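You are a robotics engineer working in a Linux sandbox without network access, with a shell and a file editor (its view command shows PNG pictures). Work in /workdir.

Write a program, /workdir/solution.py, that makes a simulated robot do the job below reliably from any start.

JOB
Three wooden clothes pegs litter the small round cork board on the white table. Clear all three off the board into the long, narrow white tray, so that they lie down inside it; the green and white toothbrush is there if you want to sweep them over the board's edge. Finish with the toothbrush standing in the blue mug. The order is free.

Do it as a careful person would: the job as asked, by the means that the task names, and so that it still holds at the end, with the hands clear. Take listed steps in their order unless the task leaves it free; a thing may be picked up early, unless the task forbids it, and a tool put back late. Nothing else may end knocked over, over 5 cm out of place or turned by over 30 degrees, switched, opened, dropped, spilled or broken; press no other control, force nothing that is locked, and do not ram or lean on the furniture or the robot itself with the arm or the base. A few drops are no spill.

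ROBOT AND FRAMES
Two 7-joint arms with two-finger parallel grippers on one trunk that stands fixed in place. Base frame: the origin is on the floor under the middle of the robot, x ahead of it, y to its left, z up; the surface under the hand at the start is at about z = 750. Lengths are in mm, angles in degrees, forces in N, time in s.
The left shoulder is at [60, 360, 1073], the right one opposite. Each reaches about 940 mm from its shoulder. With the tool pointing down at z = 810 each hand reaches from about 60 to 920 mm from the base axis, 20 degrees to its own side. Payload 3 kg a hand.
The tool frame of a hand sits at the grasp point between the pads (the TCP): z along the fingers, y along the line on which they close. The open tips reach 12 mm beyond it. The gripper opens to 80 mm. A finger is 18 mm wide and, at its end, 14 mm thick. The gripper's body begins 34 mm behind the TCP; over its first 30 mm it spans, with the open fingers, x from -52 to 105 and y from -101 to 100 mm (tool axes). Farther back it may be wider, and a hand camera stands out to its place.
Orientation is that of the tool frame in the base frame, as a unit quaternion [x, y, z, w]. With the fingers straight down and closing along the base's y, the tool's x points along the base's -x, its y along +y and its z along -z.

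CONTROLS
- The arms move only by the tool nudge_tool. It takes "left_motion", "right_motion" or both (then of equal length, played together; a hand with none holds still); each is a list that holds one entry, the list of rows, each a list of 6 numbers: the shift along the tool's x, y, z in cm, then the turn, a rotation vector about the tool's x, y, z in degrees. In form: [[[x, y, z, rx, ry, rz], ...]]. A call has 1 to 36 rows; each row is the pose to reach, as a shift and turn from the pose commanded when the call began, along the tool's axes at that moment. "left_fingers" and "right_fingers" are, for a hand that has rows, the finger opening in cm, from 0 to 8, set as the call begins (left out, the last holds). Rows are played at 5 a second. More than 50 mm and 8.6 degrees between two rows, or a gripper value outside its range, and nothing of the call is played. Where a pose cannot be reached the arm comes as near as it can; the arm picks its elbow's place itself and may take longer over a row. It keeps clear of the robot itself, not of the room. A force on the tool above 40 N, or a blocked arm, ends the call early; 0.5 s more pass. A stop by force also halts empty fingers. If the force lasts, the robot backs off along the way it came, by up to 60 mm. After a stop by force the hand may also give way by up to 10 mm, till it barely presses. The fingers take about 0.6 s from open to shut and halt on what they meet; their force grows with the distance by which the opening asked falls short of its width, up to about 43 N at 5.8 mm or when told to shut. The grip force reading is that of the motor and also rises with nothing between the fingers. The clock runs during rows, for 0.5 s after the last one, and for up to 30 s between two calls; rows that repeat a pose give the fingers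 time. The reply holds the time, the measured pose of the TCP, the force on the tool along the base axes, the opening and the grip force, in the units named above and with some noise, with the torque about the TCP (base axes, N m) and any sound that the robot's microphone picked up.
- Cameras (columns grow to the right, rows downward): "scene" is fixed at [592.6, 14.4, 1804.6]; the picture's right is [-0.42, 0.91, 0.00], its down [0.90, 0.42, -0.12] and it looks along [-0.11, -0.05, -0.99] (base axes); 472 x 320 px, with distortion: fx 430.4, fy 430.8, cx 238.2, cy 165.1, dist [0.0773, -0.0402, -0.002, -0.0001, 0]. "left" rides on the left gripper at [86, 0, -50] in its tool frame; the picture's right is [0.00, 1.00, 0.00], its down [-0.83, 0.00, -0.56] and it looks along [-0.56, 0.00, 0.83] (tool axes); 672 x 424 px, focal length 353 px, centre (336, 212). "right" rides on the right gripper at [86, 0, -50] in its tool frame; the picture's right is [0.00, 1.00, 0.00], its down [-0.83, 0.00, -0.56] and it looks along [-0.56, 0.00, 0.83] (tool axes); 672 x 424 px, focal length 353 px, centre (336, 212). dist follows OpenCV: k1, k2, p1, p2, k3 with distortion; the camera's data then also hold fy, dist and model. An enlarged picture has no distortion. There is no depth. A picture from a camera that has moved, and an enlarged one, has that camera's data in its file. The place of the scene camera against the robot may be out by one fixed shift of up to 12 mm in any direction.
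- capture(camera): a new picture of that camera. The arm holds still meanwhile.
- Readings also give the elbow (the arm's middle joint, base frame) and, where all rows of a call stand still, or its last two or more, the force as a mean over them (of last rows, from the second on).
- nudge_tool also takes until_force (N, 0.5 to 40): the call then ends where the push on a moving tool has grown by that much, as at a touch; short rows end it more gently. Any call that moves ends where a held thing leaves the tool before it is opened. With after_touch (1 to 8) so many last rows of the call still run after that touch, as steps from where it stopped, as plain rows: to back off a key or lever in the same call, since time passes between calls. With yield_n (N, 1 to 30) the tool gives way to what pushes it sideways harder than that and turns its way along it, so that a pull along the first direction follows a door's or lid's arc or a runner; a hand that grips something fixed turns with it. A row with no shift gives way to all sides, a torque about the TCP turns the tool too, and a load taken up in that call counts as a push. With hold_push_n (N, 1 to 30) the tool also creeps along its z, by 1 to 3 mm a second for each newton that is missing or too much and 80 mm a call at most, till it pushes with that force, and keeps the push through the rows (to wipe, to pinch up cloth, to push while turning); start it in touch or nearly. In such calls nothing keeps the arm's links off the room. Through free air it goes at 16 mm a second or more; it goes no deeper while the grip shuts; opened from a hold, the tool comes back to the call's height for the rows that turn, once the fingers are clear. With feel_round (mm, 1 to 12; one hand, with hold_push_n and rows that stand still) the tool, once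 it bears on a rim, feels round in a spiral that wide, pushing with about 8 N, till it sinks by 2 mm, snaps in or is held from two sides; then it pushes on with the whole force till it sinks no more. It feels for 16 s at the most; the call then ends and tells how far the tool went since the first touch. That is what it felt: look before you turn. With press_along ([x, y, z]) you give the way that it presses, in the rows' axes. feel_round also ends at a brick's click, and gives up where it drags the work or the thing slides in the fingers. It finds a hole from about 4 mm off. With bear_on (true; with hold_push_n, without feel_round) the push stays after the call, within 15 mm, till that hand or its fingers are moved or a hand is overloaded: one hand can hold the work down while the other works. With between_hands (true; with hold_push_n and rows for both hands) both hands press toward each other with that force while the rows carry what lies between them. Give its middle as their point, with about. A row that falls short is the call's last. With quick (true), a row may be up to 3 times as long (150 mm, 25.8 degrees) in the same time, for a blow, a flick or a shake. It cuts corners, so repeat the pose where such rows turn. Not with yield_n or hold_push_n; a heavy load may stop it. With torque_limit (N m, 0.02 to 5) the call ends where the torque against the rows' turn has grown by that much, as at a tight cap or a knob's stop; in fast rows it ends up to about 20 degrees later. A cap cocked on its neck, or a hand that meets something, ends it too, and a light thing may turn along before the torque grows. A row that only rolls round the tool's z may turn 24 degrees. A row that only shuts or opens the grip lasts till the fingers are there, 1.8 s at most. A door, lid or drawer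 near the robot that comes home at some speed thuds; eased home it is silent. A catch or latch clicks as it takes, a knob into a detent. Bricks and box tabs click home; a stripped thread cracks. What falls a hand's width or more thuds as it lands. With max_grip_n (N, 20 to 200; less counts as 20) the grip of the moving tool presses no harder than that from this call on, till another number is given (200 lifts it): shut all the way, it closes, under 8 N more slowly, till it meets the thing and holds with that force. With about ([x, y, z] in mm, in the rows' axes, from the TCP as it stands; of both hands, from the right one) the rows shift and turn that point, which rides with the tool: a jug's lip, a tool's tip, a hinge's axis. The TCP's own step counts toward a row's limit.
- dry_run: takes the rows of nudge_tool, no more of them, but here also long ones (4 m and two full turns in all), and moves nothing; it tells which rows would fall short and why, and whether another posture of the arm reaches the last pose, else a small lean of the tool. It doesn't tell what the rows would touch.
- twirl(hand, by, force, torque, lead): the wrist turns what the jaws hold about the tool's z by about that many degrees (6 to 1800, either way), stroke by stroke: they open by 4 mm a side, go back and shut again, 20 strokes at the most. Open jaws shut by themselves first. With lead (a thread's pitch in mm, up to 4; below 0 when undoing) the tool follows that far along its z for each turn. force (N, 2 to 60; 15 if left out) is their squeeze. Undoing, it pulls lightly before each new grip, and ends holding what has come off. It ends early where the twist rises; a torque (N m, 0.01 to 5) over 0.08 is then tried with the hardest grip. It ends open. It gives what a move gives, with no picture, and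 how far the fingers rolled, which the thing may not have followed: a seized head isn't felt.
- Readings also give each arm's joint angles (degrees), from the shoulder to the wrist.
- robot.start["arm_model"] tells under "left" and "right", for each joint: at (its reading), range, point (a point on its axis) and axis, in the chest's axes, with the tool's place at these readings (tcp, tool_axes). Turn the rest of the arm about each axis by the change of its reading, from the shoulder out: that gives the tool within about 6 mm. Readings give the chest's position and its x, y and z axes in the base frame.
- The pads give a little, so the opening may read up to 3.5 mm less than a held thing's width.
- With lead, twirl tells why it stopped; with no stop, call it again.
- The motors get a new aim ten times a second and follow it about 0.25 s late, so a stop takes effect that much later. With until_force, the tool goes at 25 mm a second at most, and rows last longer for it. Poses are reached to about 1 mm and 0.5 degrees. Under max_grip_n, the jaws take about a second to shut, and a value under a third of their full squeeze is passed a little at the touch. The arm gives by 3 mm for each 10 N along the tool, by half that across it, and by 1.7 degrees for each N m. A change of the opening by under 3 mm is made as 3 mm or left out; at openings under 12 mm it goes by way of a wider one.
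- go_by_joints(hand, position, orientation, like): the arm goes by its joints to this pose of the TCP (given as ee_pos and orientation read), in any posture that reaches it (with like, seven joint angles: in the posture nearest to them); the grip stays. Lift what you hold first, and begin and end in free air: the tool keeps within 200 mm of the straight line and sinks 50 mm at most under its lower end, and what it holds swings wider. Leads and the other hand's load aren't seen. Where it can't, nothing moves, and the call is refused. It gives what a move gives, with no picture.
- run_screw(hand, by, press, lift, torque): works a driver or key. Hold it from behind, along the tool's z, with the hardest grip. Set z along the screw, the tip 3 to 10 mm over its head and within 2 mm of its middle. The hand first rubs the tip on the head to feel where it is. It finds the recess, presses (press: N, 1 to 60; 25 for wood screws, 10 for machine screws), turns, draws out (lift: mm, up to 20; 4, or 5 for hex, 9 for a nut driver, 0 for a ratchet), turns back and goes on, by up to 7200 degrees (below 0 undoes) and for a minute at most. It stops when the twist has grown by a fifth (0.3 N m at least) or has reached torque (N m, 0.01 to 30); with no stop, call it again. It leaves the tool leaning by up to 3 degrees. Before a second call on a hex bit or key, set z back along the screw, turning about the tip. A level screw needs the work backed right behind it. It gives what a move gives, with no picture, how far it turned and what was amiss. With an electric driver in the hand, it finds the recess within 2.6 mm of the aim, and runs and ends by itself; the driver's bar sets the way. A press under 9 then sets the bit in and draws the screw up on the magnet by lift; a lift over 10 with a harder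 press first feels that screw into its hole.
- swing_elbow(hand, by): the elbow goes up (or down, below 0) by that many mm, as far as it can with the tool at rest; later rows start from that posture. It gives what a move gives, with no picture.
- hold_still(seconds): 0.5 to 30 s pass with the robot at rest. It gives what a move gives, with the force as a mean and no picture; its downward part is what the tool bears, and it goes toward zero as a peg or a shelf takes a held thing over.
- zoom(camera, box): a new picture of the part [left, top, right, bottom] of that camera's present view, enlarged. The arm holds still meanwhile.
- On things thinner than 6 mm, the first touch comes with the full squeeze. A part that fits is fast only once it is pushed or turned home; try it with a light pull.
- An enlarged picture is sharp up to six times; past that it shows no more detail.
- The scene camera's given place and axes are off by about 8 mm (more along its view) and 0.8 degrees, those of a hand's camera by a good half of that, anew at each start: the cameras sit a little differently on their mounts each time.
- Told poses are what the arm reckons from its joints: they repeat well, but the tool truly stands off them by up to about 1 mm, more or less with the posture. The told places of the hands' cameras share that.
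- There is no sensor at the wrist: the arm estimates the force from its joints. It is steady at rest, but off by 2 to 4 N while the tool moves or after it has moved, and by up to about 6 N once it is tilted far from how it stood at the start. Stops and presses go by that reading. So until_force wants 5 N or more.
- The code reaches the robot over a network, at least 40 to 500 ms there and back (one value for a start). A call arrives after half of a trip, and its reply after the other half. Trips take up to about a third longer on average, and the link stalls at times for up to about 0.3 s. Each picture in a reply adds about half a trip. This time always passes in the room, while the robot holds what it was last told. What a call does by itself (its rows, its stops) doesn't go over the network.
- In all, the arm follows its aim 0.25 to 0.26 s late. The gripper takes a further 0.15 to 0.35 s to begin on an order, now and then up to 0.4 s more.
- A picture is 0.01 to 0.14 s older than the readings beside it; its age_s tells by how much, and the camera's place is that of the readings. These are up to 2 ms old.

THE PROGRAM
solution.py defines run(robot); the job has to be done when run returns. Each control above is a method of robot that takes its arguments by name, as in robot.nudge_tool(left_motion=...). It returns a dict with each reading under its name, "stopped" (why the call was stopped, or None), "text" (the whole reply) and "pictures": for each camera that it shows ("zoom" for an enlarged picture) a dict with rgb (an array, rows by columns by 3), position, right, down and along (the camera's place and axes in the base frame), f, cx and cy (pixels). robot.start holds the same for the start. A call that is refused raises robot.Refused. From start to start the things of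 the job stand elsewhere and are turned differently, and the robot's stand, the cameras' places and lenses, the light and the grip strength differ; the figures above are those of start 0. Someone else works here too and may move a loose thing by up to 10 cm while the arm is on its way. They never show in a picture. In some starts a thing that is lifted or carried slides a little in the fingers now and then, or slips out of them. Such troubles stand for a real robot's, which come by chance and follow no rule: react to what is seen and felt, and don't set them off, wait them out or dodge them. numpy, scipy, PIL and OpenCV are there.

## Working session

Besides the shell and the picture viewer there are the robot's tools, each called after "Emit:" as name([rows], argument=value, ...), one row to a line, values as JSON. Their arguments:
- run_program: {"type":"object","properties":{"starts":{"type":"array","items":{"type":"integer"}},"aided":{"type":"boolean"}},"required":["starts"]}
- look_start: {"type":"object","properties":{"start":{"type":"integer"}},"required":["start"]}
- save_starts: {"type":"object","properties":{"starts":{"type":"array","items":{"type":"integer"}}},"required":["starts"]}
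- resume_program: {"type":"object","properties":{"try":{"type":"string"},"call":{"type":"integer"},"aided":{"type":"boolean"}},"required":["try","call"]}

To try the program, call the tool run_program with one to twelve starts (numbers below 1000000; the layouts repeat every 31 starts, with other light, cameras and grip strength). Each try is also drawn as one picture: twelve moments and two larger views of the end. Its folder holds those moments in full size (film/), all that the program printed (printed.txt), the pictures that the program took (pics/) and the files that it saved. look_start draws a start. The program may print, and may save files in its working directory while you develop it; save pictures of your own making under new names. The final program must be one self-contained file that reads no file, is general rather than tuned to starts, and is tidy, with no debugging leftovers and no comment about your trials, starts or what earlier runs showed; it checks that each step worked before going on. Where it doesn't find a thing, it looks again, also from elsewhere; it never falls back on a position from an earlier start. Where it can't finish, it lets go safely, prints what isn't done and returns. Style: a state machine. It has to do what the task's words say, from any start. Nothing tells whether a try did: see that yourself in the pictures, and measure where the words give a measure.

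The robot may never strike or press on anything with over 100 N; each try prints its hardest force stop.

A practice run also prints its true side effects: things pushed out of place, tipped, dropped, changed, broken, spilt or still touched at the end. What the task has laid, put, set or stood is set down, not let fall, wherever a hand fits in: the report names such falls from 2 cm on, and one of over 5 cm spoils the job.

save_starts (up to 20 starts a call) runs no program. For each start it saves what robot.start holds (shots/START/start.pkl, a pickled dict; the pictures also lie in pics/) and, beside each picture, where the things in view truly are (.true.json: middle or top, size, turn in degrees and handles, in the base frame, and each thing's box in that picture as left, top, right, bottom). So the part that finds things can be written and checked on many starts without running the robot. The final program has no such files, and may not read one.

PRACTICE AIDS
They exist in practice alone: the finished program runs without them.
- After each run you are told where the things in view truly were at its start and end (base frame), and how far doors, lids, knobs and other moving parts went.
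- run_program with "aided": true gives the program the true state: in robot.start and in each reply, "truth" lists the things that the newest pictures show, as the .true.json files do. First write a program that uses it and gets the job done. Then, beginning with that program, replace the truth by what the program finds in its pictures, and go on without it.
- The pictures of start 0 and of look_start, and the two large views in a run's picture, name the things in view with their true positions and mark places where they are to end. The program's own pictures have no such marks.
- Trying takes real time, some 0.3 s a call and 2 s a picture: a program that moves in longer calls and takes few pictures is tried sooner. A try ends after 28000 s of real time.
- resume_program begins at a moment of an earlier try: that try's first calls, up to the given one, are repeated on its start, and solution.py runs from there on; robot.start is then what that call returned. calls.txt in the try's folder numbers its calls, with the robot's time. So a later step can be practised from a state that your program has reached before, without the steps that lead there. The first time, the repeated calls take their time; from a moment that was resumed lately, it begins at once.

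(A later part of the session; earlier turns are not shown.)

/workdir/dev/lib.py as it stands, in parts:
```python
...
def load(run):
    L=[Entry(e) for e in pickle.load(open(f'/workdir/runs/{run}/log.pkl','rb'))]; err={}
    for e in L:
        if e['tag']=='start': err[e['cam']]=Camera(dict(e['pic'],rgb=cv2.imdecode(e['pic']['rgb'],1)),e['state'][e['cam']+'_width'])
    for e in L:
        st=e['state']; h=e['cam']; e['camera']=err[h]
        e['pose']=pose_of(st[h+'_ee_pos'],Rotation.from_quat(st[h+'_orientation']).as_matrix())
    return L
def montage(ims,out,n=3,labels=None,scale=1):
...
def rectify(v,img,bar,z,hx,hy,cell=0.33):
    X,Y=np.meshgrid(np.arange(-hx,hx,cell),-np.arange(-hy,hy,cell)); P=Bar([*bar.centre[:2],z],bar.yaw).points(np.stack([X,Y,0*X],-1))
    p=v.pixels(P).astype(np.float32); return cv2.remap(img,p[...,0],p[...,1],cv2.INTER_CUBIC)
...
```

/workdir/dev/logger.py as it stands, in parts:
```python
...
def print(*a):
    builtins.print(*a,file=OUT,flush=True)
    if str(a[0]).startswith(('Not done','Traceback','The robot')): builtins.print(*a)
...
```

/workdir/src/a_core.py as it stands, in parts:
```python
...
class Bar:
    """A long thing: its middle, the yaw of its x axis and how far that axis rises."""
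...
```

```bash
cd /workdir/runs; for n in 61 35; do echo == $n; cut -c1-250 012_start$n/trace.txt | sed -E 's/ cpu [0-9.]+//; s/^ *[0-9]+ +[0-9]+s //' | awk '!/^(PICK_PEG -> PLACE|PLACE_PEG)/' | head -60; done
```

```text
== 61
SURVEY -> CHOOSE_TASK right [481, -421, 1170, 0, -10, 0] w79.9 by [[600, -1132], [613, -327], [618, -465], [989, 400], [839, 400]] front 296.0 mug [669, -172, 2] tray [675, 18, 85] brush [510, -58, 754, 173, 0]
LOOK_AT_PEGS -> PICK_PEG right [697, 36, 930, -6, 5, 0] w79.9 tray [676, 16, 85] 0[-86, 5, 784, -1, 0] 0[-85, 33, 784, -1, 0] 0[-86, -23, 784, -1, 0] (90, 0, 0, 28) fall 1
LOOK_AT_PEGS -> PICK_PEG right [629, -59, 930, -5, 5, 0] w79.9 tray [673, 17, 86] 0[18, 20, 758, 0, 0] 0[-86, -22, 784, -1, 0] 0[-86, 5, 784, -1, 0] (0, 33, np.int64(17), 15) fall 5 <drip tray moved 4 z761>
LOOK_AT_PEGS -> PICK_PEG right [626, -60, 929, -4, 5, 0] w79.9 tray [670, 16, 86] 0[7, 7, 758, -179, 0] 0[19, 19, 758, -1, 0] 0[-101, 6, 784, -4, 0] (0, -12, 0, 15) fall 16
LOOK_AT_PEGS -> CHOOSE_TASK right [624, -60, 929, -4, 5, 0] w79.9 tray [670, 17, 86] 0[18, 19, 758, -1, 0] 0[9, -6, 758, 0, 0] 0[7, 6, 758, -179, 0]
LOOK_AT_BRUSH -> CHOOSE_GRASP right [561, 24, 944, 33, 25, 0] w79.9 brush [511, -58, 754, 173, 0] done False <true [[-1, 0, 3], [-2, 0, 0]]>
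CHOOSE_GRASP -> PICK_BRUSH right [561, 24, 944, 33, 25, 0] w79.9 plan_brush ([487, -55, 766, 173, 28, 0], [24, 0, 11], 38, [-6, 5])
PICK_BRUSH -> LOOK_AT_MUG right [481, -49, 791, 173, 28, 0] w7.9 
  ** DROP tray [630.  52. 916. 194.  25.  -0.]
  !! call 104 ['heard: thud']
LOOK_AT_MUG -> CHECK_MUG right [629, 52, 962, 194, 25, 0] w25.9 mug [669, -172, 2] held [16, 0, 21, -28]
CHECK_MUG -> CHOOSE_TASK right [691, -218, 1039, 17, 5, 0] w79.9 brush [650, 58, 777, 196, 0] done False <true [[0, 2, 4], [0, 1, 0]]>
LOOK_AT_PEGS -> CHOOSE_TASK right [773, 30, 922, 176, 24, 0] w79.9 tray [670, 17, 86] 0[6, 6, 758, -179, 0] 0[8, -6, 758, -1, 0] 1[9, -16, 759, 2, 0]
LOOK_AT_BRUSH -> CHOOSE_GRASP right [642, 108, 971, 35, 5, 0] w79.9 brush [651, 58, 779, 197, 4] done False <true [[0, 1, 2], [0, 1, 1]]>
CHOOSE_GRASP -> PICK_BRUSH right [642, 108, 971, 35, 5, 0] w79.9 plan_brush ([628, 51, 789, 197, 28, 0], [25, 0, 8], 38, [0, 0])
PICK_BRUSH -> LOOK_AT_MUG right [627, 51, 810, 197, 28, 0] w8.6 
  ** DROP beside [710. -20. 888. 235.   8.  -0.]
  !! call 152 ['heard: thud']
LOOK_AT_MUG -> CHECK_MUG right [711, -20, 933, 235, 8, 0] w25.9 mug [669, -172, 2] held [17, 0, 20, -32]
CHECK_MUG -> CHOOSE_TASK right [692, -218, 1039, 17, 5, 0] w79.9 brush [745, -14, 754, -106, 0] done False <coaster moved 14 z776> <drip tray moved 15 z761> <true [[4, 2, 4], [4, 2, 0]]>
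LOOK_AT_PEGS -> CHOOSE_TASK right [691, 36, 930, -4, 5, 0] w79.9 tray [666, 30, 85] 0[18, 19, 758, -1, 0] 0[9, -6, 758, 0, 0] 0[6, 6, 758, -179, 0]
LOOK_AT_BRUSH -> CHOOSE_GRASP right [731, -50, 1014, 0, 5, 0] w79.9 brush [744, -17, 754, -106, 0] done False <true [[1, 2, 3], [0, 3, 0]]>
CHOOSE_GRASP -> PICK_BRUSH right [479, -339, 1180, 0, 0, 0] w79.9 plan_shift ([747, -7, 765, 74, -12, 0], [-10, 0, 10], 38, [0, 0])
PICK_BRUSH -> LAY_BRUSH right [748, -8, 786, 74, -12, 0] w12.2 
LAY_BRUSH -> CHOOSE_TASK right [426, 0, 810, 180, -12, 0] w40.3 brush [437, 0, 754, 0, 0] done False
LOOK_AT_BRUSH -> CHOOSE_GRASP right [511, 18, 944, 45, 25, 0] w79.9 brush [435, -1, 754, 0, 0] done False <true [[2, -1, 4], [2, -1, 0]]>
CHOOSE_GRASP -> PICK_BRUSH right [511, 18, 944, 45, 25, 0] w79.9 plan_brush ([460, -1, 766, 0, 28, 0], [24, 0, 11], 38, [0, 0])
PICK_BRUSH -> CHOOSE_TASK right [459, -1, 826, -1, 28, 0] w38.2 
LOOK_AT_BRUSH -> CHOOSE_TASK right [396, 45, 944, 45, 25, 0] w79.6 brush [388, -25, 754, 0, 0] done False <true [[2, -1, 4], [2, 0, 0]]>
LOOK_AT_BRUSH -> CHOOSE_GRASP right [421, -48, 944, 47, 25, 0] w79.6 brush [388, -25, 754, 0, 0] done False <true [[2, -1, 4], [2, 0, -1]]>
CHOOSE_GRASP -> PICK_BRUSH right [421, -48, 944, 47, 25, 0] w79.6 plan_brush ([413, -25, 766, 0, 28, 0], [24, 0, 11], 38, [0, 0])
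PICK_BRUSH -> LOOK_AT_MUG right [413, -25, 790, 0, 28, 0] w8.3 
  ** DROP beside [607. -30. 869.  63.  11.  -0.]
LOOK_AT_MUG -> CHECK_MUG right [606, -30, 914, 63, 10, 0] w25.9 mug [669, -172, 2] held [16, 0, 21, -28]
CHECK_MUG -> CHOOSE_TASK right [691, -218, 1040, 17, 5, 0] w79.7 brush [566, -33, 754, 71, 0] done False <coaster moved 67 z766> <true [[1, -3, 4], [1, -2, 0]]>
LOOK_AT_PEGS -> CHOOSE_TASK right [687, 50, 930, -4, 5, 0] w79.7 tray [665, 30, 85] 0[18, 19, 758, -1, 0] 0[9, -6, 758, 1, 0] 0[6, 6, 758, -179, 0]
LOOK_AT_BRUSH -> CHOOSE_GRASP right [544, -117, 948, 32, 5, 0] w79.7 brush [567, -31, 754, 71, 0] done False <true [[0, -2, 3], [-1, -1, 0]]>
CHOOSE_GRASP -> PICK_BRUSH right [544, -117, 948, 32, 5, 0] w79.7 plan_brush ([575, -8, 766, 71, 28, 0], [24, 0, 11], 38, [0, 0])
PICK_BRUSH -> LOOK_AT_MUG right [575, -9, 790, 71, 28, 0] w7.9 
LOOK_AT_MUG -> CARRY_BRUSH right [677, -80, 1001, -30, 0, 0] w7.9 mug [669, -173, 2] held [17, 0, 21, -26]
CARRY_BRUSH -> STAND_BRUSH right [692, -186, 977, -30, -38, 0] w7.9 mug [669, -173, 2] held [17, 0, 21, -26]
STAND_BRUSH -> CHECK_MUG right [655, -164, 926, -30, -38, 0] w25.9 
CHECK_MUG -> CHOOSE_TASK right [692, -218, 1039, 17, 5, 0] w79.9 brush [682, -183, 842, -48, 72] done True <true [[-2, 7, -5], [-2, -1, 1]]>
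FINISH -> None right [481, -339, 1181, 0, 0, 0] w79.9 
== 35
SURVEY -> CHOOSE_TASK right [480, -420, 1170, 0, -10, 0] w80.0 by [[600, -1184], [644, -422], [646, -562], [989, 346], [839, 346]] front 298.0 mug [580, -202, 335] tray [626, 10, 28] brush [470, -402, 754, 45, 0]
LOOK_AT_PEGS -> PICK_PEG right [634, 38, 922, 118, 25, 0] w80.0 tray [629, 10, 28] 0[-87, -22, 784, -1, 0] 0[-87, 6, 784, -1, 0] 0[-86, 34, 784, -1, 0] (90, 0, 0, 0) fall 0
LOOK_AT_PEGS -> PICK_PEG right [521, 43, 922, 118, 25, 0] w77.5 tray [630, 10, 28] 0[18, 18, 758, 0, 0] 0[-88, -22, 784, -1, 0] 0[-87, 6, 784, -1, 0] (90, 0, 0, 0) fall 0
LOOK_AT_PEGS -> PICK_PEG right [520, 43, 923, 119, 25, 0] w77.5 tray [630, 10, 28] 0[19, 2, 758, 0, 0] 0[19, 18, 758, 0, 0] 0[-88, -22, 784, -1, 0] (90, 0, 0, 0) fall 8
LOOK_AT_PEGS -> CHOOSE_TASK right [520, 43, 922, 119, 25, 0] w77.5 tray [630, 10, 28] 0[19, 18, 758, 0, 0] 0[19, 3, 758, 0, 0] 0[14, -12, 758, 0, 0]
LOOK_AT_BRUSH -> CHOOSE_GRASP right [401, -455, 948, -7, 5, 0] w77.5 brush [471, -401, 754, 45, 0] done False <true [[1, 0, 4], [1, 0, 0]]>
CHOOSE_GRASP -> PICK_BRUSH right [480, -340, 1180, 0, 0, 0] w77.5 plan_shift ([443, -430, 765, 45, 20, 0], [-41, 0, 11], 38, [0, 0])
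PICK_BRUSH -> LAY_BRUSH right [443, -430, 790, 45, 20, 0] w13.9 
LAY_BRUSH -> CHOOSE_TASK right [367, 160, 812, 0, 20, 0] w40.0 brush [408, 160, 755, 0, 0] done False
LOOK_AT_BRUSH -> CHOOSE_GRASP right [407, 90, 949, 57, 5, 0] w80.0 brush [409, 158, 754, 0, 0] done False <true [[-1, 1, 4], [-1, 1, 0]]>
CHOOSE_GRASP -> PICK_BRUSH right [407, 90, 949, 57, 5, 0] w80.0 plan_brush ([433, 158, 766, 0, 28, 0], [24, 0, 11], 38, [0, 0])
PICK_BRUSH -> LOOK_AT_MUG right [433, 158, 792, 0, 28, 0] w8.7 
  ** DROP board [572.  10. 910.  54.  24.  -0.]
  !! call 122 ['heard: thud']
LOOK_AT_MUG -> CHECK_MUG right [572, 10, 955, 54, 24, 0] w26.0 mug [580, -202, 335] held [16, 0, 21, -28]
CHECK_MUG -> CHOOSE_TASK right [610, -245, 1036, 17, 25, 0] w80.0 brush [557, -7, 779, 52, 3] done False <true [[-1, -1, 8], [-1, -2, 6]]>
LOOK_AT_PEGS -> CHOOSE_TASK right [521, 44, 922, 118, 25, 0] w80.0 tray [630, 10, 29] 0[19, 18, 758, 0, 0] 0[13, -12, 758, 0, 0] 0[19, 3, 758, 0, 0]
LOOK_AT_BRUSH -> CHOOSE_GRASP right [534, -90, 972, 35, 5, 0] w80.0 brush [558, -10, 782, 53, -4] done False <true [[0, 1, 5], [2, 1, -1]]>
CHOOSE_GRASP -> PICK_BRUSH right [534, -90, 972, 35, 5, 0] w80.0 plan_brush ([580, 19, 791, 53, 28, 0], [36, 0, 12], 38, [0, 0])
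PICK_BRUSH -> LOOK_AT_MUG right [580, 20, 813, 53, 28, 0] w8.1 
  ** DROP board [583.   9. 869.  52.   9.  -0.]
LOOK_AT_MUG -> CHECK_MUG right [582, 10, 914, 52, 9, 0] w26.0 mug [580, -202, 335] held [28, 0, 26, -24]
CHECK_MUG -> CHOOSE_TASK right [609, -245, 1035, 17, 25, 0] w79.7 brush [559, -9, 767, 54, -6] done False <coaster moved 6 z776> <true [[-8, -5, 19], [-8, -4, 11]]>
LOOK_AT_PEGS -> CHOOSE_TASK right [521, 43, 922, 119, 25, 0] w79.7 tray [630, 9, 28] 0[18, 19, 758, 0, 0] 0[13, -12, 758, 0, 0] 0[19, 3, 758, 0, 0]
LOOK_AT_BRUSH -> CHOOSE_GRASP right [536, -90, 963, 34, 5, 0] w79.7 brush [561, -19, 780, 51, -6] done False <true [[0, 2, 7], [1, 1, 0]]>
CHOOSE_GRASP -> PICK_BRUSH right [479, -342, 1180, 0, 0, 0] w79.7 plan_shift ([536, -50, 792, 51, 0, 0], [-41, 0, 8], 38, [0, 0])
PICK_BRUSH -> LAY_BRUSH right [536, -50, 818, 52, 0, 0] w14.3 
LAY_BRUSH -> CHOOSE_TASK right [397, 160, 809, 0, -6, 0] w40.6 brush [438, 160, 755, 0, 0] done False
LOOK_AT_BRUSH -> CHOOSE_GRASP right [400, 39, 1099, 55, 5, 0] w80.0 brush [440, 157, 754, 0, 0] done False <true [[-2, 2, 4], [-2, 2, 0]]>
CHOOSE_GRASP -> PICK_BRUSH right [400, 39, 1099, 55, 5, 0] w80.0 plan_brush ([464, 157, 766, 0, 28, 0], [24, 0, 11], 38, [0, 0])
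PICK_BRUSH -> CHOOSE_TASK right [465, 158, 813, 0, 28, 0] w38.1 
LOOK_AT_BRUSH -> CHOOSE_TASK right [401, 36, 1098, 55, 5, 0] w79.7 brush [439, 70, 754, -19, 0] done False <true [[-2, 3, 4], [-2, 2, 0]]>
LOOK_AT_BRUSH -> CHOOSE_GRASP right [392, 113, 948, 50, 5, 0] w79.7 brush [439, 71, 754, -19, 0] done False <true [[-1, 1, 4], [-1, 1, -1]]>
CHOOSE_GRASP -> PICK_BRUSH right [392, 113, 948, 50, 5, 0] w79.7 plan_brush ([462, 63, 766, -19, 28, 0], [24, 0, 11], 38, [0, 0])
PICK_BRUSH -> LOOK_AT_MUG right [462, 64, 792, -19, 28, 0] w8.4 
  ** DROP board [565. -40. 913.  -7.  20.  -0.]
LOOK_AT_MUG -> CHECK_MUG right [565, -40, 958, -6, 20, 0] w26.0 mug [580, -202, 335] held [16, 0, 21, -28]
CHECK_MUG -> CHOOSE_TASK right [610, -246, 1035, 17, 25, 0] w80.0 brush [520, -118, 754, -23, 0] done False <coaster moved 39 z770> <true [[2, 1, 3], [2, 1, 0]]>
LOOK_AT_PEGS -> CHOOSE_TASK right [521, 41, 923, 118, 25, 0] w80.0 tray [630, 10, 28] 0[18, 18, 758, 0, 0] 0[13, -12, 758, 0, 0] 0[19, 3, 758, 0, 0]
LOOK_AT_BRUSH -> CHOOSE_GRASP right [544, -148, 944, 29, 25, 0] w80.0 brush [521, -119, 754, -22, 0] done False <true [[0, 1, 4], [0, 1, 0]]>
CHOOSE_GRASP -> CHOOSE_TASK left [479, 340, 1181, 0, 0, 0] w80.0 plan_brush ([462, 63, 766, -19, 28, 0], [-125, 145, 11], 38, [0, 0])
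LOOK_AT_BRUSH -> CHOOSE_GRASP right [550, -32, 944, 29, 25, 0] w80.0 brush [522, -119, 754, -23, 0] done False <true [[0, 1, 4], [0, 1, 0]]>
CHOOSE_GRASP -> CHOOSE_TASK left [479, 340, 1181, 0, 0, 0] w80.0 plan_brush ([462, 63, 766, -19, 28, 0], [-125, 145, 11], 38, [0, 0])
LOOK_AT_BRUSH -> CHOOSE_GRASP right [551, -33, 944, 29, 25, 0] w80.0 brush [521, -118, 754, -22, 0] done False <true [[0, 1, 4], [0, 1, 0]]>
CHOOSE_GRASP -> CHOOSE_TASK left [479, 340, 1181, 0, 0, 0] w80.0 plan_brush ([462, 63, 766, -19, 28, 0], [-124, 146, 11], 38, [0, 0])
LOOK_AT_BRUSH -> CHOOSE_GRASP right [549, -32, 944, 29, 25, 0] w80.0 brush [521, -119, 754, -23, 0] done False <true [[1, 1, 4], [0, 1, 0]]>
CHOOSE_GRASP -> CHOOSE_TASK left [479, 340, 1181, 0, 0, 0] w80.0 plan_brush ([462, 63, 766, -19, 28, 0], [-125, 145, 11], 38, [0, 0])
LOOK_AT_BRUSH -> CHOOSE_GRASP right [549, -32, 945, 29, 25, 0] w80.0 brush [521, -119, 754, -23, 0] done False <true [[0, 1, 4], [0, 1, 0]]>
CHOOSE_GRASP -> CHOOSE_TASK left [479, 340, 1181, 0, 0, 0] w80.0 plan_brush ([462, 63, 766, -19, 28, 0], [-125, 145, 11], 38, [0, 0])
LOOK_AT_BRUSH -> CHOOSE_GRASP right [549, -32, 945, 29, 25, 0] w80.0 brush [521, -119, 754, -23, 0] done False <true [[0, 1, 4], [0, 1, -1]]>
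CHOOSE_GRASP -> CHOOSE_TASK left [479, 340, 1181, 0, 0, 0] w80.0 plan_brush ([462, 63, 766, -19, 28, 0], [-125, 145, 11], 38, [0, 0])
LOOK_AT_BRUSH -> CHOOSE_GRASP right [550, -33, 944, 29, 25, 0] w80.0 brush [521, -119, 754, -23, 0] done False <true [[0, 1, 4], [0, 1, 0]]>
CHOOSE_GRASP -> CHOOSE_TASK left [479, 340, 1181, 0, 0, 0] w80.0 plan_brush ([462, 63, 766, -19, 28, 0], [-125, 145, 11], 38, [0, 0])
LOOK_AT_BRUSH -> CHOOSE_GRASP right [550, -32, 944, 29, 25, 0] w80.0 brush [521, -119, 754, -22, 0] done False <true [[0, 1, 4], [0, 1, 0]]>
CHOOSE_GRASP -> CHOOSE_TASK left [479, 340, 1181, 0, 0, 0] w80.0 plan_brush ([462, 63, 766, -19, 28, 0], [-125, 146, 11], 38, [0, 0])
LOOK_AT_BRUSH -> CHOOSE_GRASP right [549, -34, 945, 29, 25, 0] w80.0 brush [521, -119, 754, -23, 0] done False <true [[0, 1, 3], [0, 1, 0]]>
CHOOSE_GRASP -> CHOOSE_TASK left [479, 340, 1181, 0, 0, 0] w80.0 plan_brush ([462, 63, 766, -19, 28, 0], [-125, 145, 11], 38, [0, 0])
LOOK_AT_BRUSH -> CHOOSE_GRASP right [550, -33, 944, 29, 25, 0] w80.0 brush [521, -119, 754, -22, 0] done False <true [[0, 1, 3], [0, 2, 0]]>
CHOOSE_GRASP -> CHOOSE_TASK left [479, 340, 1181, 0, 0, 0] w80.0 plan_brush ([462, 63, 766, -19, 28, 0], [-124, 146, 11], 38, [0, 0])
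LOOK_AT_BRUSH -> CHOOSE_GRASP right [549, -33, 945, 29, 25, 0] w80.0 brush [521, -119, 754, -23, 0] done False <true [[1, 1, 4], [0, 2, 0]]>
```

```bash
cd /workdir/dev; cat > dr.py <<'E'
from lib import *
L=load('012_start61')
print([(e['n'],e['tag'][:9]) for e in L if e['tag'] in('LOOK_AT_PEGS','CHECK_MUG')])
S=[e for e in L if e['tag']=='LOOK_AT_PEGS']; C=[e for e in L if e['tag']=='CHECK_MUG']
sel=[S[0],S[6],S[8],S[10],S[12],C[-2]]
ims=[]
for e in sel:
    v=e['view']; ims.append(rectify(v,v.rgb*1.3,Bar([700,-60,0],90),750,260,170,1.0))
montage(ims,'m.png',3,[e['n'] for e in sel])
E
python dr.py; grep -h -o '"name": "dry dropping", "centre": \[[^]]*\]' ../shots/*/pics/*.true.json | sort | uniq -c | head; python - <<'E'
import pickle
L=pickle.load(open('/workdir/runs/012_start61/log.pkl','rb'))
s=set()
for e in L:
    for t in e['truth']:
        if 'dropp' in t['name']: s.add((tuple(t['centre']),t['yaw'],tuple(t['size']))); 
        if 'dropp' in t['name'] and t['centre'][1]<200: print(e['n'],t['centre'],t['yaw'],end='; ')
print(s)
E
```

```text
[(23, 'LOOK_AT_P'), (26, 'LOOK_AT_P'), (44, 'LOOK_AT_P'), (47, 'LOOK_AT_P'), (65, 'LOOK_AT_P'), (68, 'LOOK_AT_P'), (84, 'LOOK_AT_P'), (87, 'LOOK_AT_P'), (112, 'CHECK_MUG'), (115, 'CHECK_MUG'), (118, 'LOOK_AT_P'), (121, 'LOOK_AT_P'), (124, 'LOOK_AT_P'), (127, 'LOOK_AT_P'), (131, 'LOOK_AT_P'), (134, 'LOOK_AT_P'), (160, 'CHECK_MUG'), (163, 'CHECK_MUG'), (166, 'LOOK_AT_P'), (169, 'LOOK_AT_P'), (230, 'CHECK_MUG'), (233, 'CHECK_MUG'), (236, 'LOOK_AT_P'), (239, 'LOOK_AT_P'), (270, 'CHECK_MUG'), (273, 'CHECK_MUG')]
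      3 "name": "dry dropping", "centre": [661.0, 328.0, 752.0]
      9 "name": "dry dropping", "centre": [711.0, 278.0, 752.0]
      3 "name": "dry dropping", "centre": [711.0, 328.0, 752.0]
      3 "name": "dry dropping", "centre": [711.0, 378.0, 752.0]
23 [750.0, -25.0, 751.0] -110.0; 26 [750.0, -25.0, 751.0] -110.0; 26 [830.0, -218.0, 751.0] -120.0; 30 [750.0, -25.0, 751.0] -110.0; 44 [750.0, -25.0, 751.0] -110.0; 44 [830.0, -218.0, 751.0] -120.0; 47 [750.0, -25.0, 751.0] -110.0; 50 [750.0, -25.0, 751.0] -110.0; 65 [750.0, -25.0, 751.0] -110.0; 65 [830.0, -218.0, 751.0] -120.0; 68 [750.0, -25.0, 751.0] -110.0; 71 [750.0, -25.0, 751.0] -110.0; 84 [750.0, -25.0, 751.0] -110.0; 84 [830.0, -218.0, 751.0] -120.0; 87 [750.0, -25.0, 751.0] -110.0; 90 [830.0, -218.0, 751.0] -120.0; 118 [750.0, -25.0, 751.0] -110.0; 121 [750.0, -25.0, 751.0] -110.0; 121 [830.0, -218.0, 751.0] -120.0; 124 [750.0, -25.0, 751.0] -110.0; 131 [750.0, -25.0, 751.0] -110.0; 131 [830.0, -218.0, 751.0] -120.0; 134 [750.0, -25.0, 751.0] -110.0; 137 [750.0, -25.0, 751.0] -110.0; 137 [830.0, -218.0, 751.0] -120.0; 140 [750.0, -25.0, 751.0] -110.0; 144 [750.0, -25.0, 751.0] -110.0; 169 [830.0, -218.0, 751.0] -120.0; 175 [830.0, -218.0, 751.0] -120.0; 239 [830.0, -218.0, 751.0] -120.0; 260 [830.0, -218.0, 751.0] -120.0; 260 [878.0, -77.0, 751.0] -112.0; 264 [878.0, -77.0, 751.0] -112.0; {((856.0, 273.0, 751.0), -155.0, (11.0, 4.0, 3.0)), ((750.0, -25.0, 751.0), -110.0, (8.0, 4.0, 3.0)), ((711.0, 328.0, 752.0), -35.0, (12.0, 4.0, 3.0)), ((830.0, -218.0, 751.0), -120.0, (14.0, 3.0, 2.0)), ((870.0, 256.0, 751.0), -145.0, (13.0, 3.0, 2.0)), ((878.0, -77.0, 751.0), -112.0, (8.0, 4.0, 3.0))}
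```

View /workdir/view/m.png

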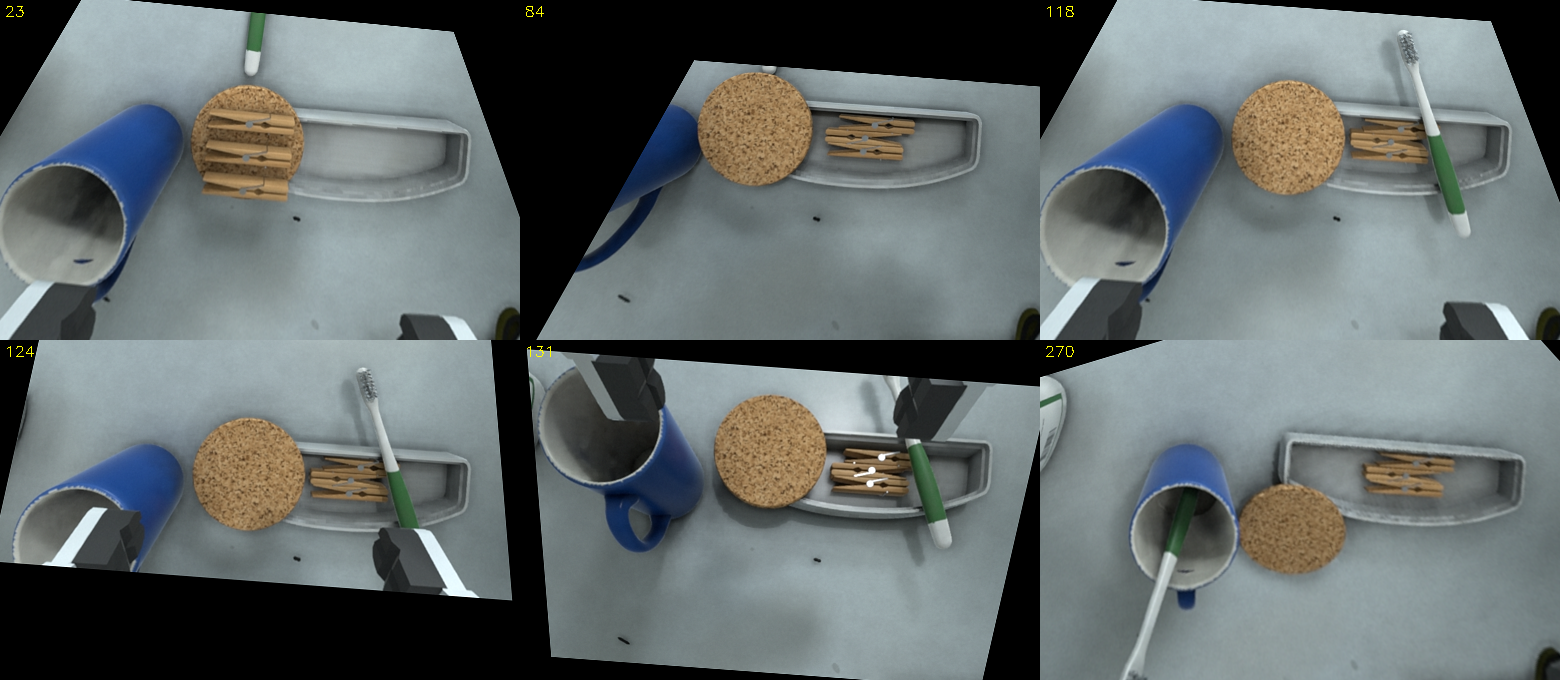

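```bash
cd /workdir/dev; cat > tr.sh <<'E'
#!/bin/bash
# compact trace
for r in "$@"; do echo "== $r"; sed -E 's/ cpu [0-9.]+//; s/^ *([0-9]+) +[0-9]+s /\1 /; s/ w[0-9.]+ / /; s/ done False//; s/, /,/g; s/-> CHOOSE_TASK/./; s/ (left|right) \[[^]]*\]/ \1/; s/LOOK_AT_/L_/g; s/np.int64//' /workdir/runs/$r/trace.txt | awk '!/(PICK_PEG -> PLACE|PLACE_PEG \.|thud|SURVEY \. .* by|PICK_BRUSH -> L|L_MUG -> CHECK|CARRY_BRUSH -> STAND|STAND_BRUSH -> CHECK|FINISH ->)/' | cut -c1-200 | head -${N:-45}; done
E
chmod +x tr.sh; N=60 ./tr.sh 012_start36 012_start31
```

```text
== 012_start36
21 L_PEGS -> PICK_PEG left tray [566,73,174] 0[-86,-22,784,-1,0] 0[-86,6,784,-1,0] 0[-85,33,784,-1,0] (90,0,0,0) fall 0
40 L_PEGS -> PICK_PEG left tray [566,73,174] 0[18,19,758,0,0] 0[-88,-22,784,0,0] 0[-88,5,784,0,0] (90,0,0,0) fall 0 <coaster moved 4 z776>
  ** PEG DROP 0.67
56 L_PEGS -> PICK_PEG left tray [566,73,174] 0[18,19,758,-1,0] 0[-88,-22,784,0,0] 0[-20,7,774,-10,-29] (90,0,0,0) fall 0
  ** PEG DROP 0.66
72 L_PEGS -> PICK_PEG left tray [566,73,174] 0[18,19,758,-1,0] 1[-21,-19,765,3,-17] 0[-20,7,773,-10,-29] (0,0,0,28) fall 2
92 L_PEGS . right tray [566,74,175] 0[63,6,758,-179,0] 0[18,19,758,0,0] 1[-21,-18,766,3,-17]
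99 L_PEGS -> PICK_PEG right tray [565,75,174] 0[62,6,758,-177,0] 0[17,19,758,0,0] 1[-23,-18,769,4,-19] (0,-33,0,28) fall 19
105 PICK_PEG . right 
114 L_PEGS . right tray [565,81,177] 0[17,21,758,-1,0] 0[62,7,758,-178,0] 0[-16,-16,758,-6,0] <coaster moved 4 z776> <drip tray moved 5 z761>
120 L_BRUSH -> CHOOSE_GRASP right brush [333,-182,754,-101,0] <true [[2,-1,4],[2,-1,0]]>
126 CHOOSE_GRASP -> PICK_BRUSH left plan_brush ([328,-206,766,-101,28,0],[24,0,11],38,[0,0])
  ** DROP mug [ 654. -123.  893. -123.   22.    0.]
142 CHECK_MUG . right brush [636,-99,754,220,0] <true [[4,0,4],[4,1,0]]>
149 L_PEGS . right tray [565,81,177] 0[17,21,758,-2,0] 0[62,7,758,-178,0] 0[-16,-16,758,-6,0]
155 L_BRUSH -> CHOOSE_GRASP right brush [636,-100,754,219,0] <true [[4,0,4],[3,0,0]]>
161 CHOOSE_GRASP -> PICK_BRUSH right plan_shift ([674,-43,763,39,0,0],[-65,-20,8],78,[0,0])
171 LAY_BRUSH . right brush [441,-79,755,0,0]
177 L_BRUSH -> CHOOSE_GRASP right brush [448,-79,754,-1,0] <true [[-1,-1,3],[-1,-2,0]]>
183 CHOOSE_GRASP -> PICK_BRUSH right plan_brush ([472,-79,766,-1,28,0],[24,0,11],38,[0,0])
  ** DROP tray [553.  97. 885.  22.  21.   0.]
198 CHECK_MUG . right brush [535,65,807,-54,49] <true [[-33,11,-1],[-4,-26,3]]>
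204 L_PEGS -> PICK_PEG right tray [565,81,177] 0[17,21,758,-2,0] 0[-17,-15,760,-10,-10] 0[-61,-16,792,177,27] (0,12,0,-15) fall 8
223 PICK_PEG . right 
233 L_PEGS . right tray [565,81,178] 0[17,21,758,-2,0] 0[-17,-16,758,-5,0] (0,12,0,-15) fall 8
259 L_PEGS . right tray [566,81,177] 0[17,21,758,-1,0] 0[-16,-16,759,-9,-9] (0,12,0,-15) fall 8
285 L_PEGS . right tray [565,81,177] 0[17,21,758,-2,0] 0[-17,-16,758,-5,0] (0,12,0,-15) fall 8
311 L_PEGS . right tray [565,81,177] 0[17,21,758,-2,0] 0[-17,-15,760,-10,-11] 0[62,7,758,-178,0]
317 L_BRUSH -> CHOOSE_GRASP right brush [534,91,778,24,-1] <true [[-2,-1,3],[-2,-1,-2]]>
323 CHOOSE_GRASP -> PICK_BRUSH right plan_brush ([556,101,788,24,18,0],[24,0,11],38,[0,0])
  ** DROP board [711.  37. 901. -62.   8.   0.]
338 CHECK_MUG . right brush [710,144,754,108,0] <coaster moved 21 z776> <drip tray moved 16 z761> <true [[-73,-4,2],[2,4,2]]>
344 L_PEGS . right tray [571,67,177] 0[18,20,758,-2,0] 0[-16,-17,758,-6,0] 0[63,6,758,-178,0]
350 L_BRUSH -> CHOOSE_GRASP left brush [737,72,754,-66,0] <true [[-4,2,2],[-4,-3,2]]>
357 CHOOSE_GRASP -> PICK_BRUSH left plan_shift ([711,131,763,-66,0,0],[-65,0,8],38,[0,0])
358 PICK_BRUSH . left 
361 L_BRUSH -> CHOOSE_GRASP left brush [735,73,754,-68,0] <true [[-2,3,2],[-2,-3,2]]>
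368 CHOOSE_GRASP -> PICK_BRUSH left plan_shift ([710,133,763,-68,0,0],[-65,0,8],38,[0,0])
369 PICK_BRUSH . left 
372 L_BRUSH -> CHOOSE_GRASP left brush [736,73,754,-67,0] <true [[-2,2,2],[-3,-3,2]]>
379 CHOOSE_GRASP -> PICK_BRUSH left plan_shift ([711,133,763,-67,0,0],[-65,0,8],38,[0,0])
380 PICK_BRUSH . left 
383 L_BRUSH -> CHOOSE_GRASP left brush [736,73,754,-67,0] <true [[-3,2,2],[-3,-3,2]]>
390 CHOOSE_GRASP -> PICK_BRUSH left plan_shift ([710,133,763,-67,0,0],[-65,0,8],38,[0,0])
391 PICK_BRUSH . left 
394 L_BRUSH -> CHOOSE_GRASP left brush [736,73,754,-67,0] <true [[-2,2,2],[-2,-3,2]]>
401 CHOOSE_GRASP -> PICK_BRUSH left plan_shift ([710,133,763,-67,0,0],[-65,0,8],38,[0,0])
402 PICK_BRUSH . left 
405 L_BRUSH -> CHOOSE_GRASP left brush [735,74,754,-67,0] <true [[-1,3,2],[-2,-3,2]]>
412 CHOOSE_GRASP -> PICK_BRUSH left plan_shift ([710,134,763,-67,0,0],[-65,0,8],38,[0,0])
413 PICK_BRUSH . left 
416 L_BRUSH -> CHOOSE_GRASP left brush [736,73,754,-67,0] <true [[-2,2,2],[-2,-3,2]]>
423 CHOOSE_GRASP -> PICK_BRUSH left plan_shift ([710,133,763,-67,0,0],[-65,0,8],38,[0,0])
424 PICK_BRUSH . left 
427 L_BRUSH -> CHOOSE_GRASP left brush [736,73,754,-67,0] <true [[-2,3,2],[-2,-3,2]]>
434 CHOOSE_GRASP -> PICK_BRUSH left plan_shift ([710,133,763,-67,0,0],[-65,0,8],38,[0,0])
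435 PICK_BRUSH . left 
438 L_BRUSH -> CHOOSE_GRASP left brush [735,73,754,-68,0] <true [[-2,3,2],[-3,-3,2]]>
445 CHOOSE_GRASP -> PICK_BRUSH left plan_shift ([711,133,763,-68,0,0],[-65,0,8],38,[0,0])
446 PICK_BRUSH . left 
== 012_start31
21 L_PEGS -> PICK_PEG left tray [645,164,88] 0[-87,5,784,-1,0] 0[-88,-22,784,-1,0] 0[-87,33,784,-1,0] (90,0,0,0) fall 0
  ** PEG DROP 0.61
37 L_PEGS -> PICK_PEG left tray [645,164,88] 0[-87,-22,784,-1,0] 1[-15,17,774,-37,-27] 0[-87,6,784,-1,0] (90,0,0,-15) fall 0
57 L_PEGS -> PICK_PEG left tray [645,164,88] 0[34,-9,758,-172,0] 0[-87,-23,784,-1,0] 0[-16,14,774,-23,-28] (90,0,0,-15) fall 14
  ** PEG DROP 0.66
74 L_PEGS . right tray [645,165,88] 1[10,2,766,-136,-2] 0[33,-8,758,-173,0] 0[-16,13,774,-25,-33]
81 L_PEGS -> PICK_PEG left tray [647,164,88] 0[15,-1,770,-137,-2] 0[33,-9,758,-172,0] (0,0,0,0) fall 8
90 PICK_PEG . left 
98 L_PEGS . right tray [645,165,88] 1[12,2,766,-137,-1] 0[34,-8,758,-172,0] 0[-16,12,773,-23,-31] <coaster moved 4 z776>
105 L_PEGS -> PICK_PEG left tray [647,165,88] 0[16,-2,770,-138,0] 0[34,-9,758,-172,0] 0[-16,12,772,-16,-27] (0,-12,0,28) fall 10
127 L_PEGS -> PICK_PEG left tray [643,165,89] 0[58,7,758,7,0] 0[33,-10,758,-172,0] 0[-15,14,772,-21,-25] (0,-33,0,15) fall 18 <drip tray moved 3 z761>
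  ** PEG DROP 0.96
144 L_PEGS . left tray [655,162,85] 1[-8,19,759,175,0] 0[58,8,758,8,0] 0[33,-9,758,-171,0] <coaster moved 3 z776> <drip tray moved 12 z761>
150 L_BRUSH -> CHOOSE_GRASP right brush [516,-348,754,67,0] <true [[0,0,4],[0,0,0]]>
157 CHOOSE_GRASP -> PICK_BRUSH right plan_shift ([512,-357,763,67,0,0],[-10,0,8],38,[0,0])
167 LAY_BRUSH . right brush [409,80,755,0,0]
173 L_BRUSH -> CHOOSE_GRASP right brush [410,81,754,0,0] <true [[-1,0,4],[-1,0,0]]>
179 CHOOSE_GRASP -> PICK_BRUSH right plan_brush ([435,81,766,0,28,0],[24,0,11],38,[0,0])
  ** DROP beside [590. 108. 909. -13.  13.  -0.]
194 CHECK_MUG . right brush [553,158,754,11,0] <true [[-2,-11,18],[-1,-5,8]]>
200 L_PEGS . right tray [656,162,85] 0[58,7,758,8,0] 0[34,-10,758,-172,0] 1[-7,18,759,176,0]
206 L_BRUSH -> CHOOSE_GRASP left brush [553,148,765,3,6] <true [[1,-1,7],[1,0,1]]>
214 CHOOSE_GRASP -> PICK_BRUSH right plan_brush ([577,149,773,3,18,0],[25,0,5],38,[0,0])
  ** DROP tray [656. 152. 933. -73.  13.   0.]
230 CHECK_MUG . right brush [643,182,792,-74,16] <true [[0,9,-12],[2,2,-5]]>
236 L_PEGS . right tray [656,163,85] 0[58,7,758,8,0] 0[33,-10,758,-172,0] 1[-8,19,759,176,0]
242 L_BRUSH -> CHOOSE_GRASP left brush [653,180,774,-62,-3] <true [[-1,1,7],[0,1,0]]>
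250 CHOOSE_GRASP -> PICK_BRUSH right plan_brush ([664,158,783,-62,28,0],[24,0,10],22,[0,0])
  ** DROP beside [710.  86. 931. 237.  12.   0.]
267 CHECK_MUG . right brush [721,94,754,-105,0] <true [[2,-2,4],[1,-1,0]]>
274 L_PEGS . right tray [656,162,85] 1[-8,18,759,175,0] 0[33,-10,758,-171,0] 0[58,7,758,8,0]
280 L_BRUSH . right brush [721,94,754,-105,0] <true [[2,-2,4],[1,-1,0]]>
286 L_BRUSH . right brush [715,94,754,-104,0] <true [[0,3,4],[-1,5,0]]>
292 L_BRUSH . right brush [715,94,754,-104,0] <true [[0,3,4],[-1,5,0]]>
298 L_BRUSH . right brush [715,94,754,-104,0] <true [[0,3,3],[0,5,0]]>
304 L_BRUSH . right brush [715,94,754,-104,0] <true [[0,3,3],[0,5,0]]>
310 L_BRUSH . right brush [715,94,754,-104,0] <true [[0,3,4],[0,5,0]]>
316 L_BRUSH . right brush [715,94,754,-104,0] <true [[0,3,4],[0,5,0]]>
322 L_BRUSH . right brush [715,95,754,-105,0] <true [[1,4,4],[1,5,0]]>
328 L_BRUSH . right brush [715,95,754,-105,0] <true [[1,4,4],[1,5,0]]>
334 L_BRUSH . right brush [714,93,754,-105,0] <true [[-1,4,4],[-1,5,0]]>
340 L_BRUSH . right brush [720,92,754,-105,0] <true [[0,-2,4],[-1,-1,0]]>
353 L_BRUSH -> CHOOSE_GRASP left brush [718,92,754,-105,0] <true [[-1,0,4],[-1,1,0]]>
360 CHOOSE_GRASP -> PICK_BRUSH left plan_shift ([720,102,763,-105,0,0],[-10,0,8],38,[0,0])
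370 LAY_BRUSH . left brush [409,80,754,0,0]
376 L_BRUSH -> CHOOSE_GRASP right brush [407,80,754,-1,0] <true [[0,1,4],[0,1,0]]>
383 CHOOSE_GRASP -> PICK_BRUSH right plan_brush ([431,80,766,-1,28,0],[24,0,11],38,[0,0])
  !! call 393 L_MUG stopped in row 5 (right hand): the held thing left the tool; the commanded pose is now the measured one [446.5,18.5,851.8] [-2.5,-0.9,2.4] 0.0
396 CHECK_MUG . right brush [423,38,754,12,0] <true [[1,-1,4],[2,-1,0]]>
402 L_PEGS . right tray [655,163,85] 1[-8,18,759,175,0] 0[58,7,758,8,0] 0[33,-10,758,-172,0]
408 L_BRUSH -> CHOOSE_GRASP right brush [425,38,754,12,0] <true [[0,0,4],[0,0,0]]>
415 CHOOSE_GRASP -> PICK_BRUSH right plan_brush ([449,43,766,12,28,0],[24,0,11],38,[0,0])
424 L_MUG -> CARRY_BRUSH right mug [579,-117,275] held [21,0,24,-28]
437 CHECK_MUG . right brush [584,-101,841,79,76] done True <true [[-3,-2,-6],[-1,2,5]]>
```

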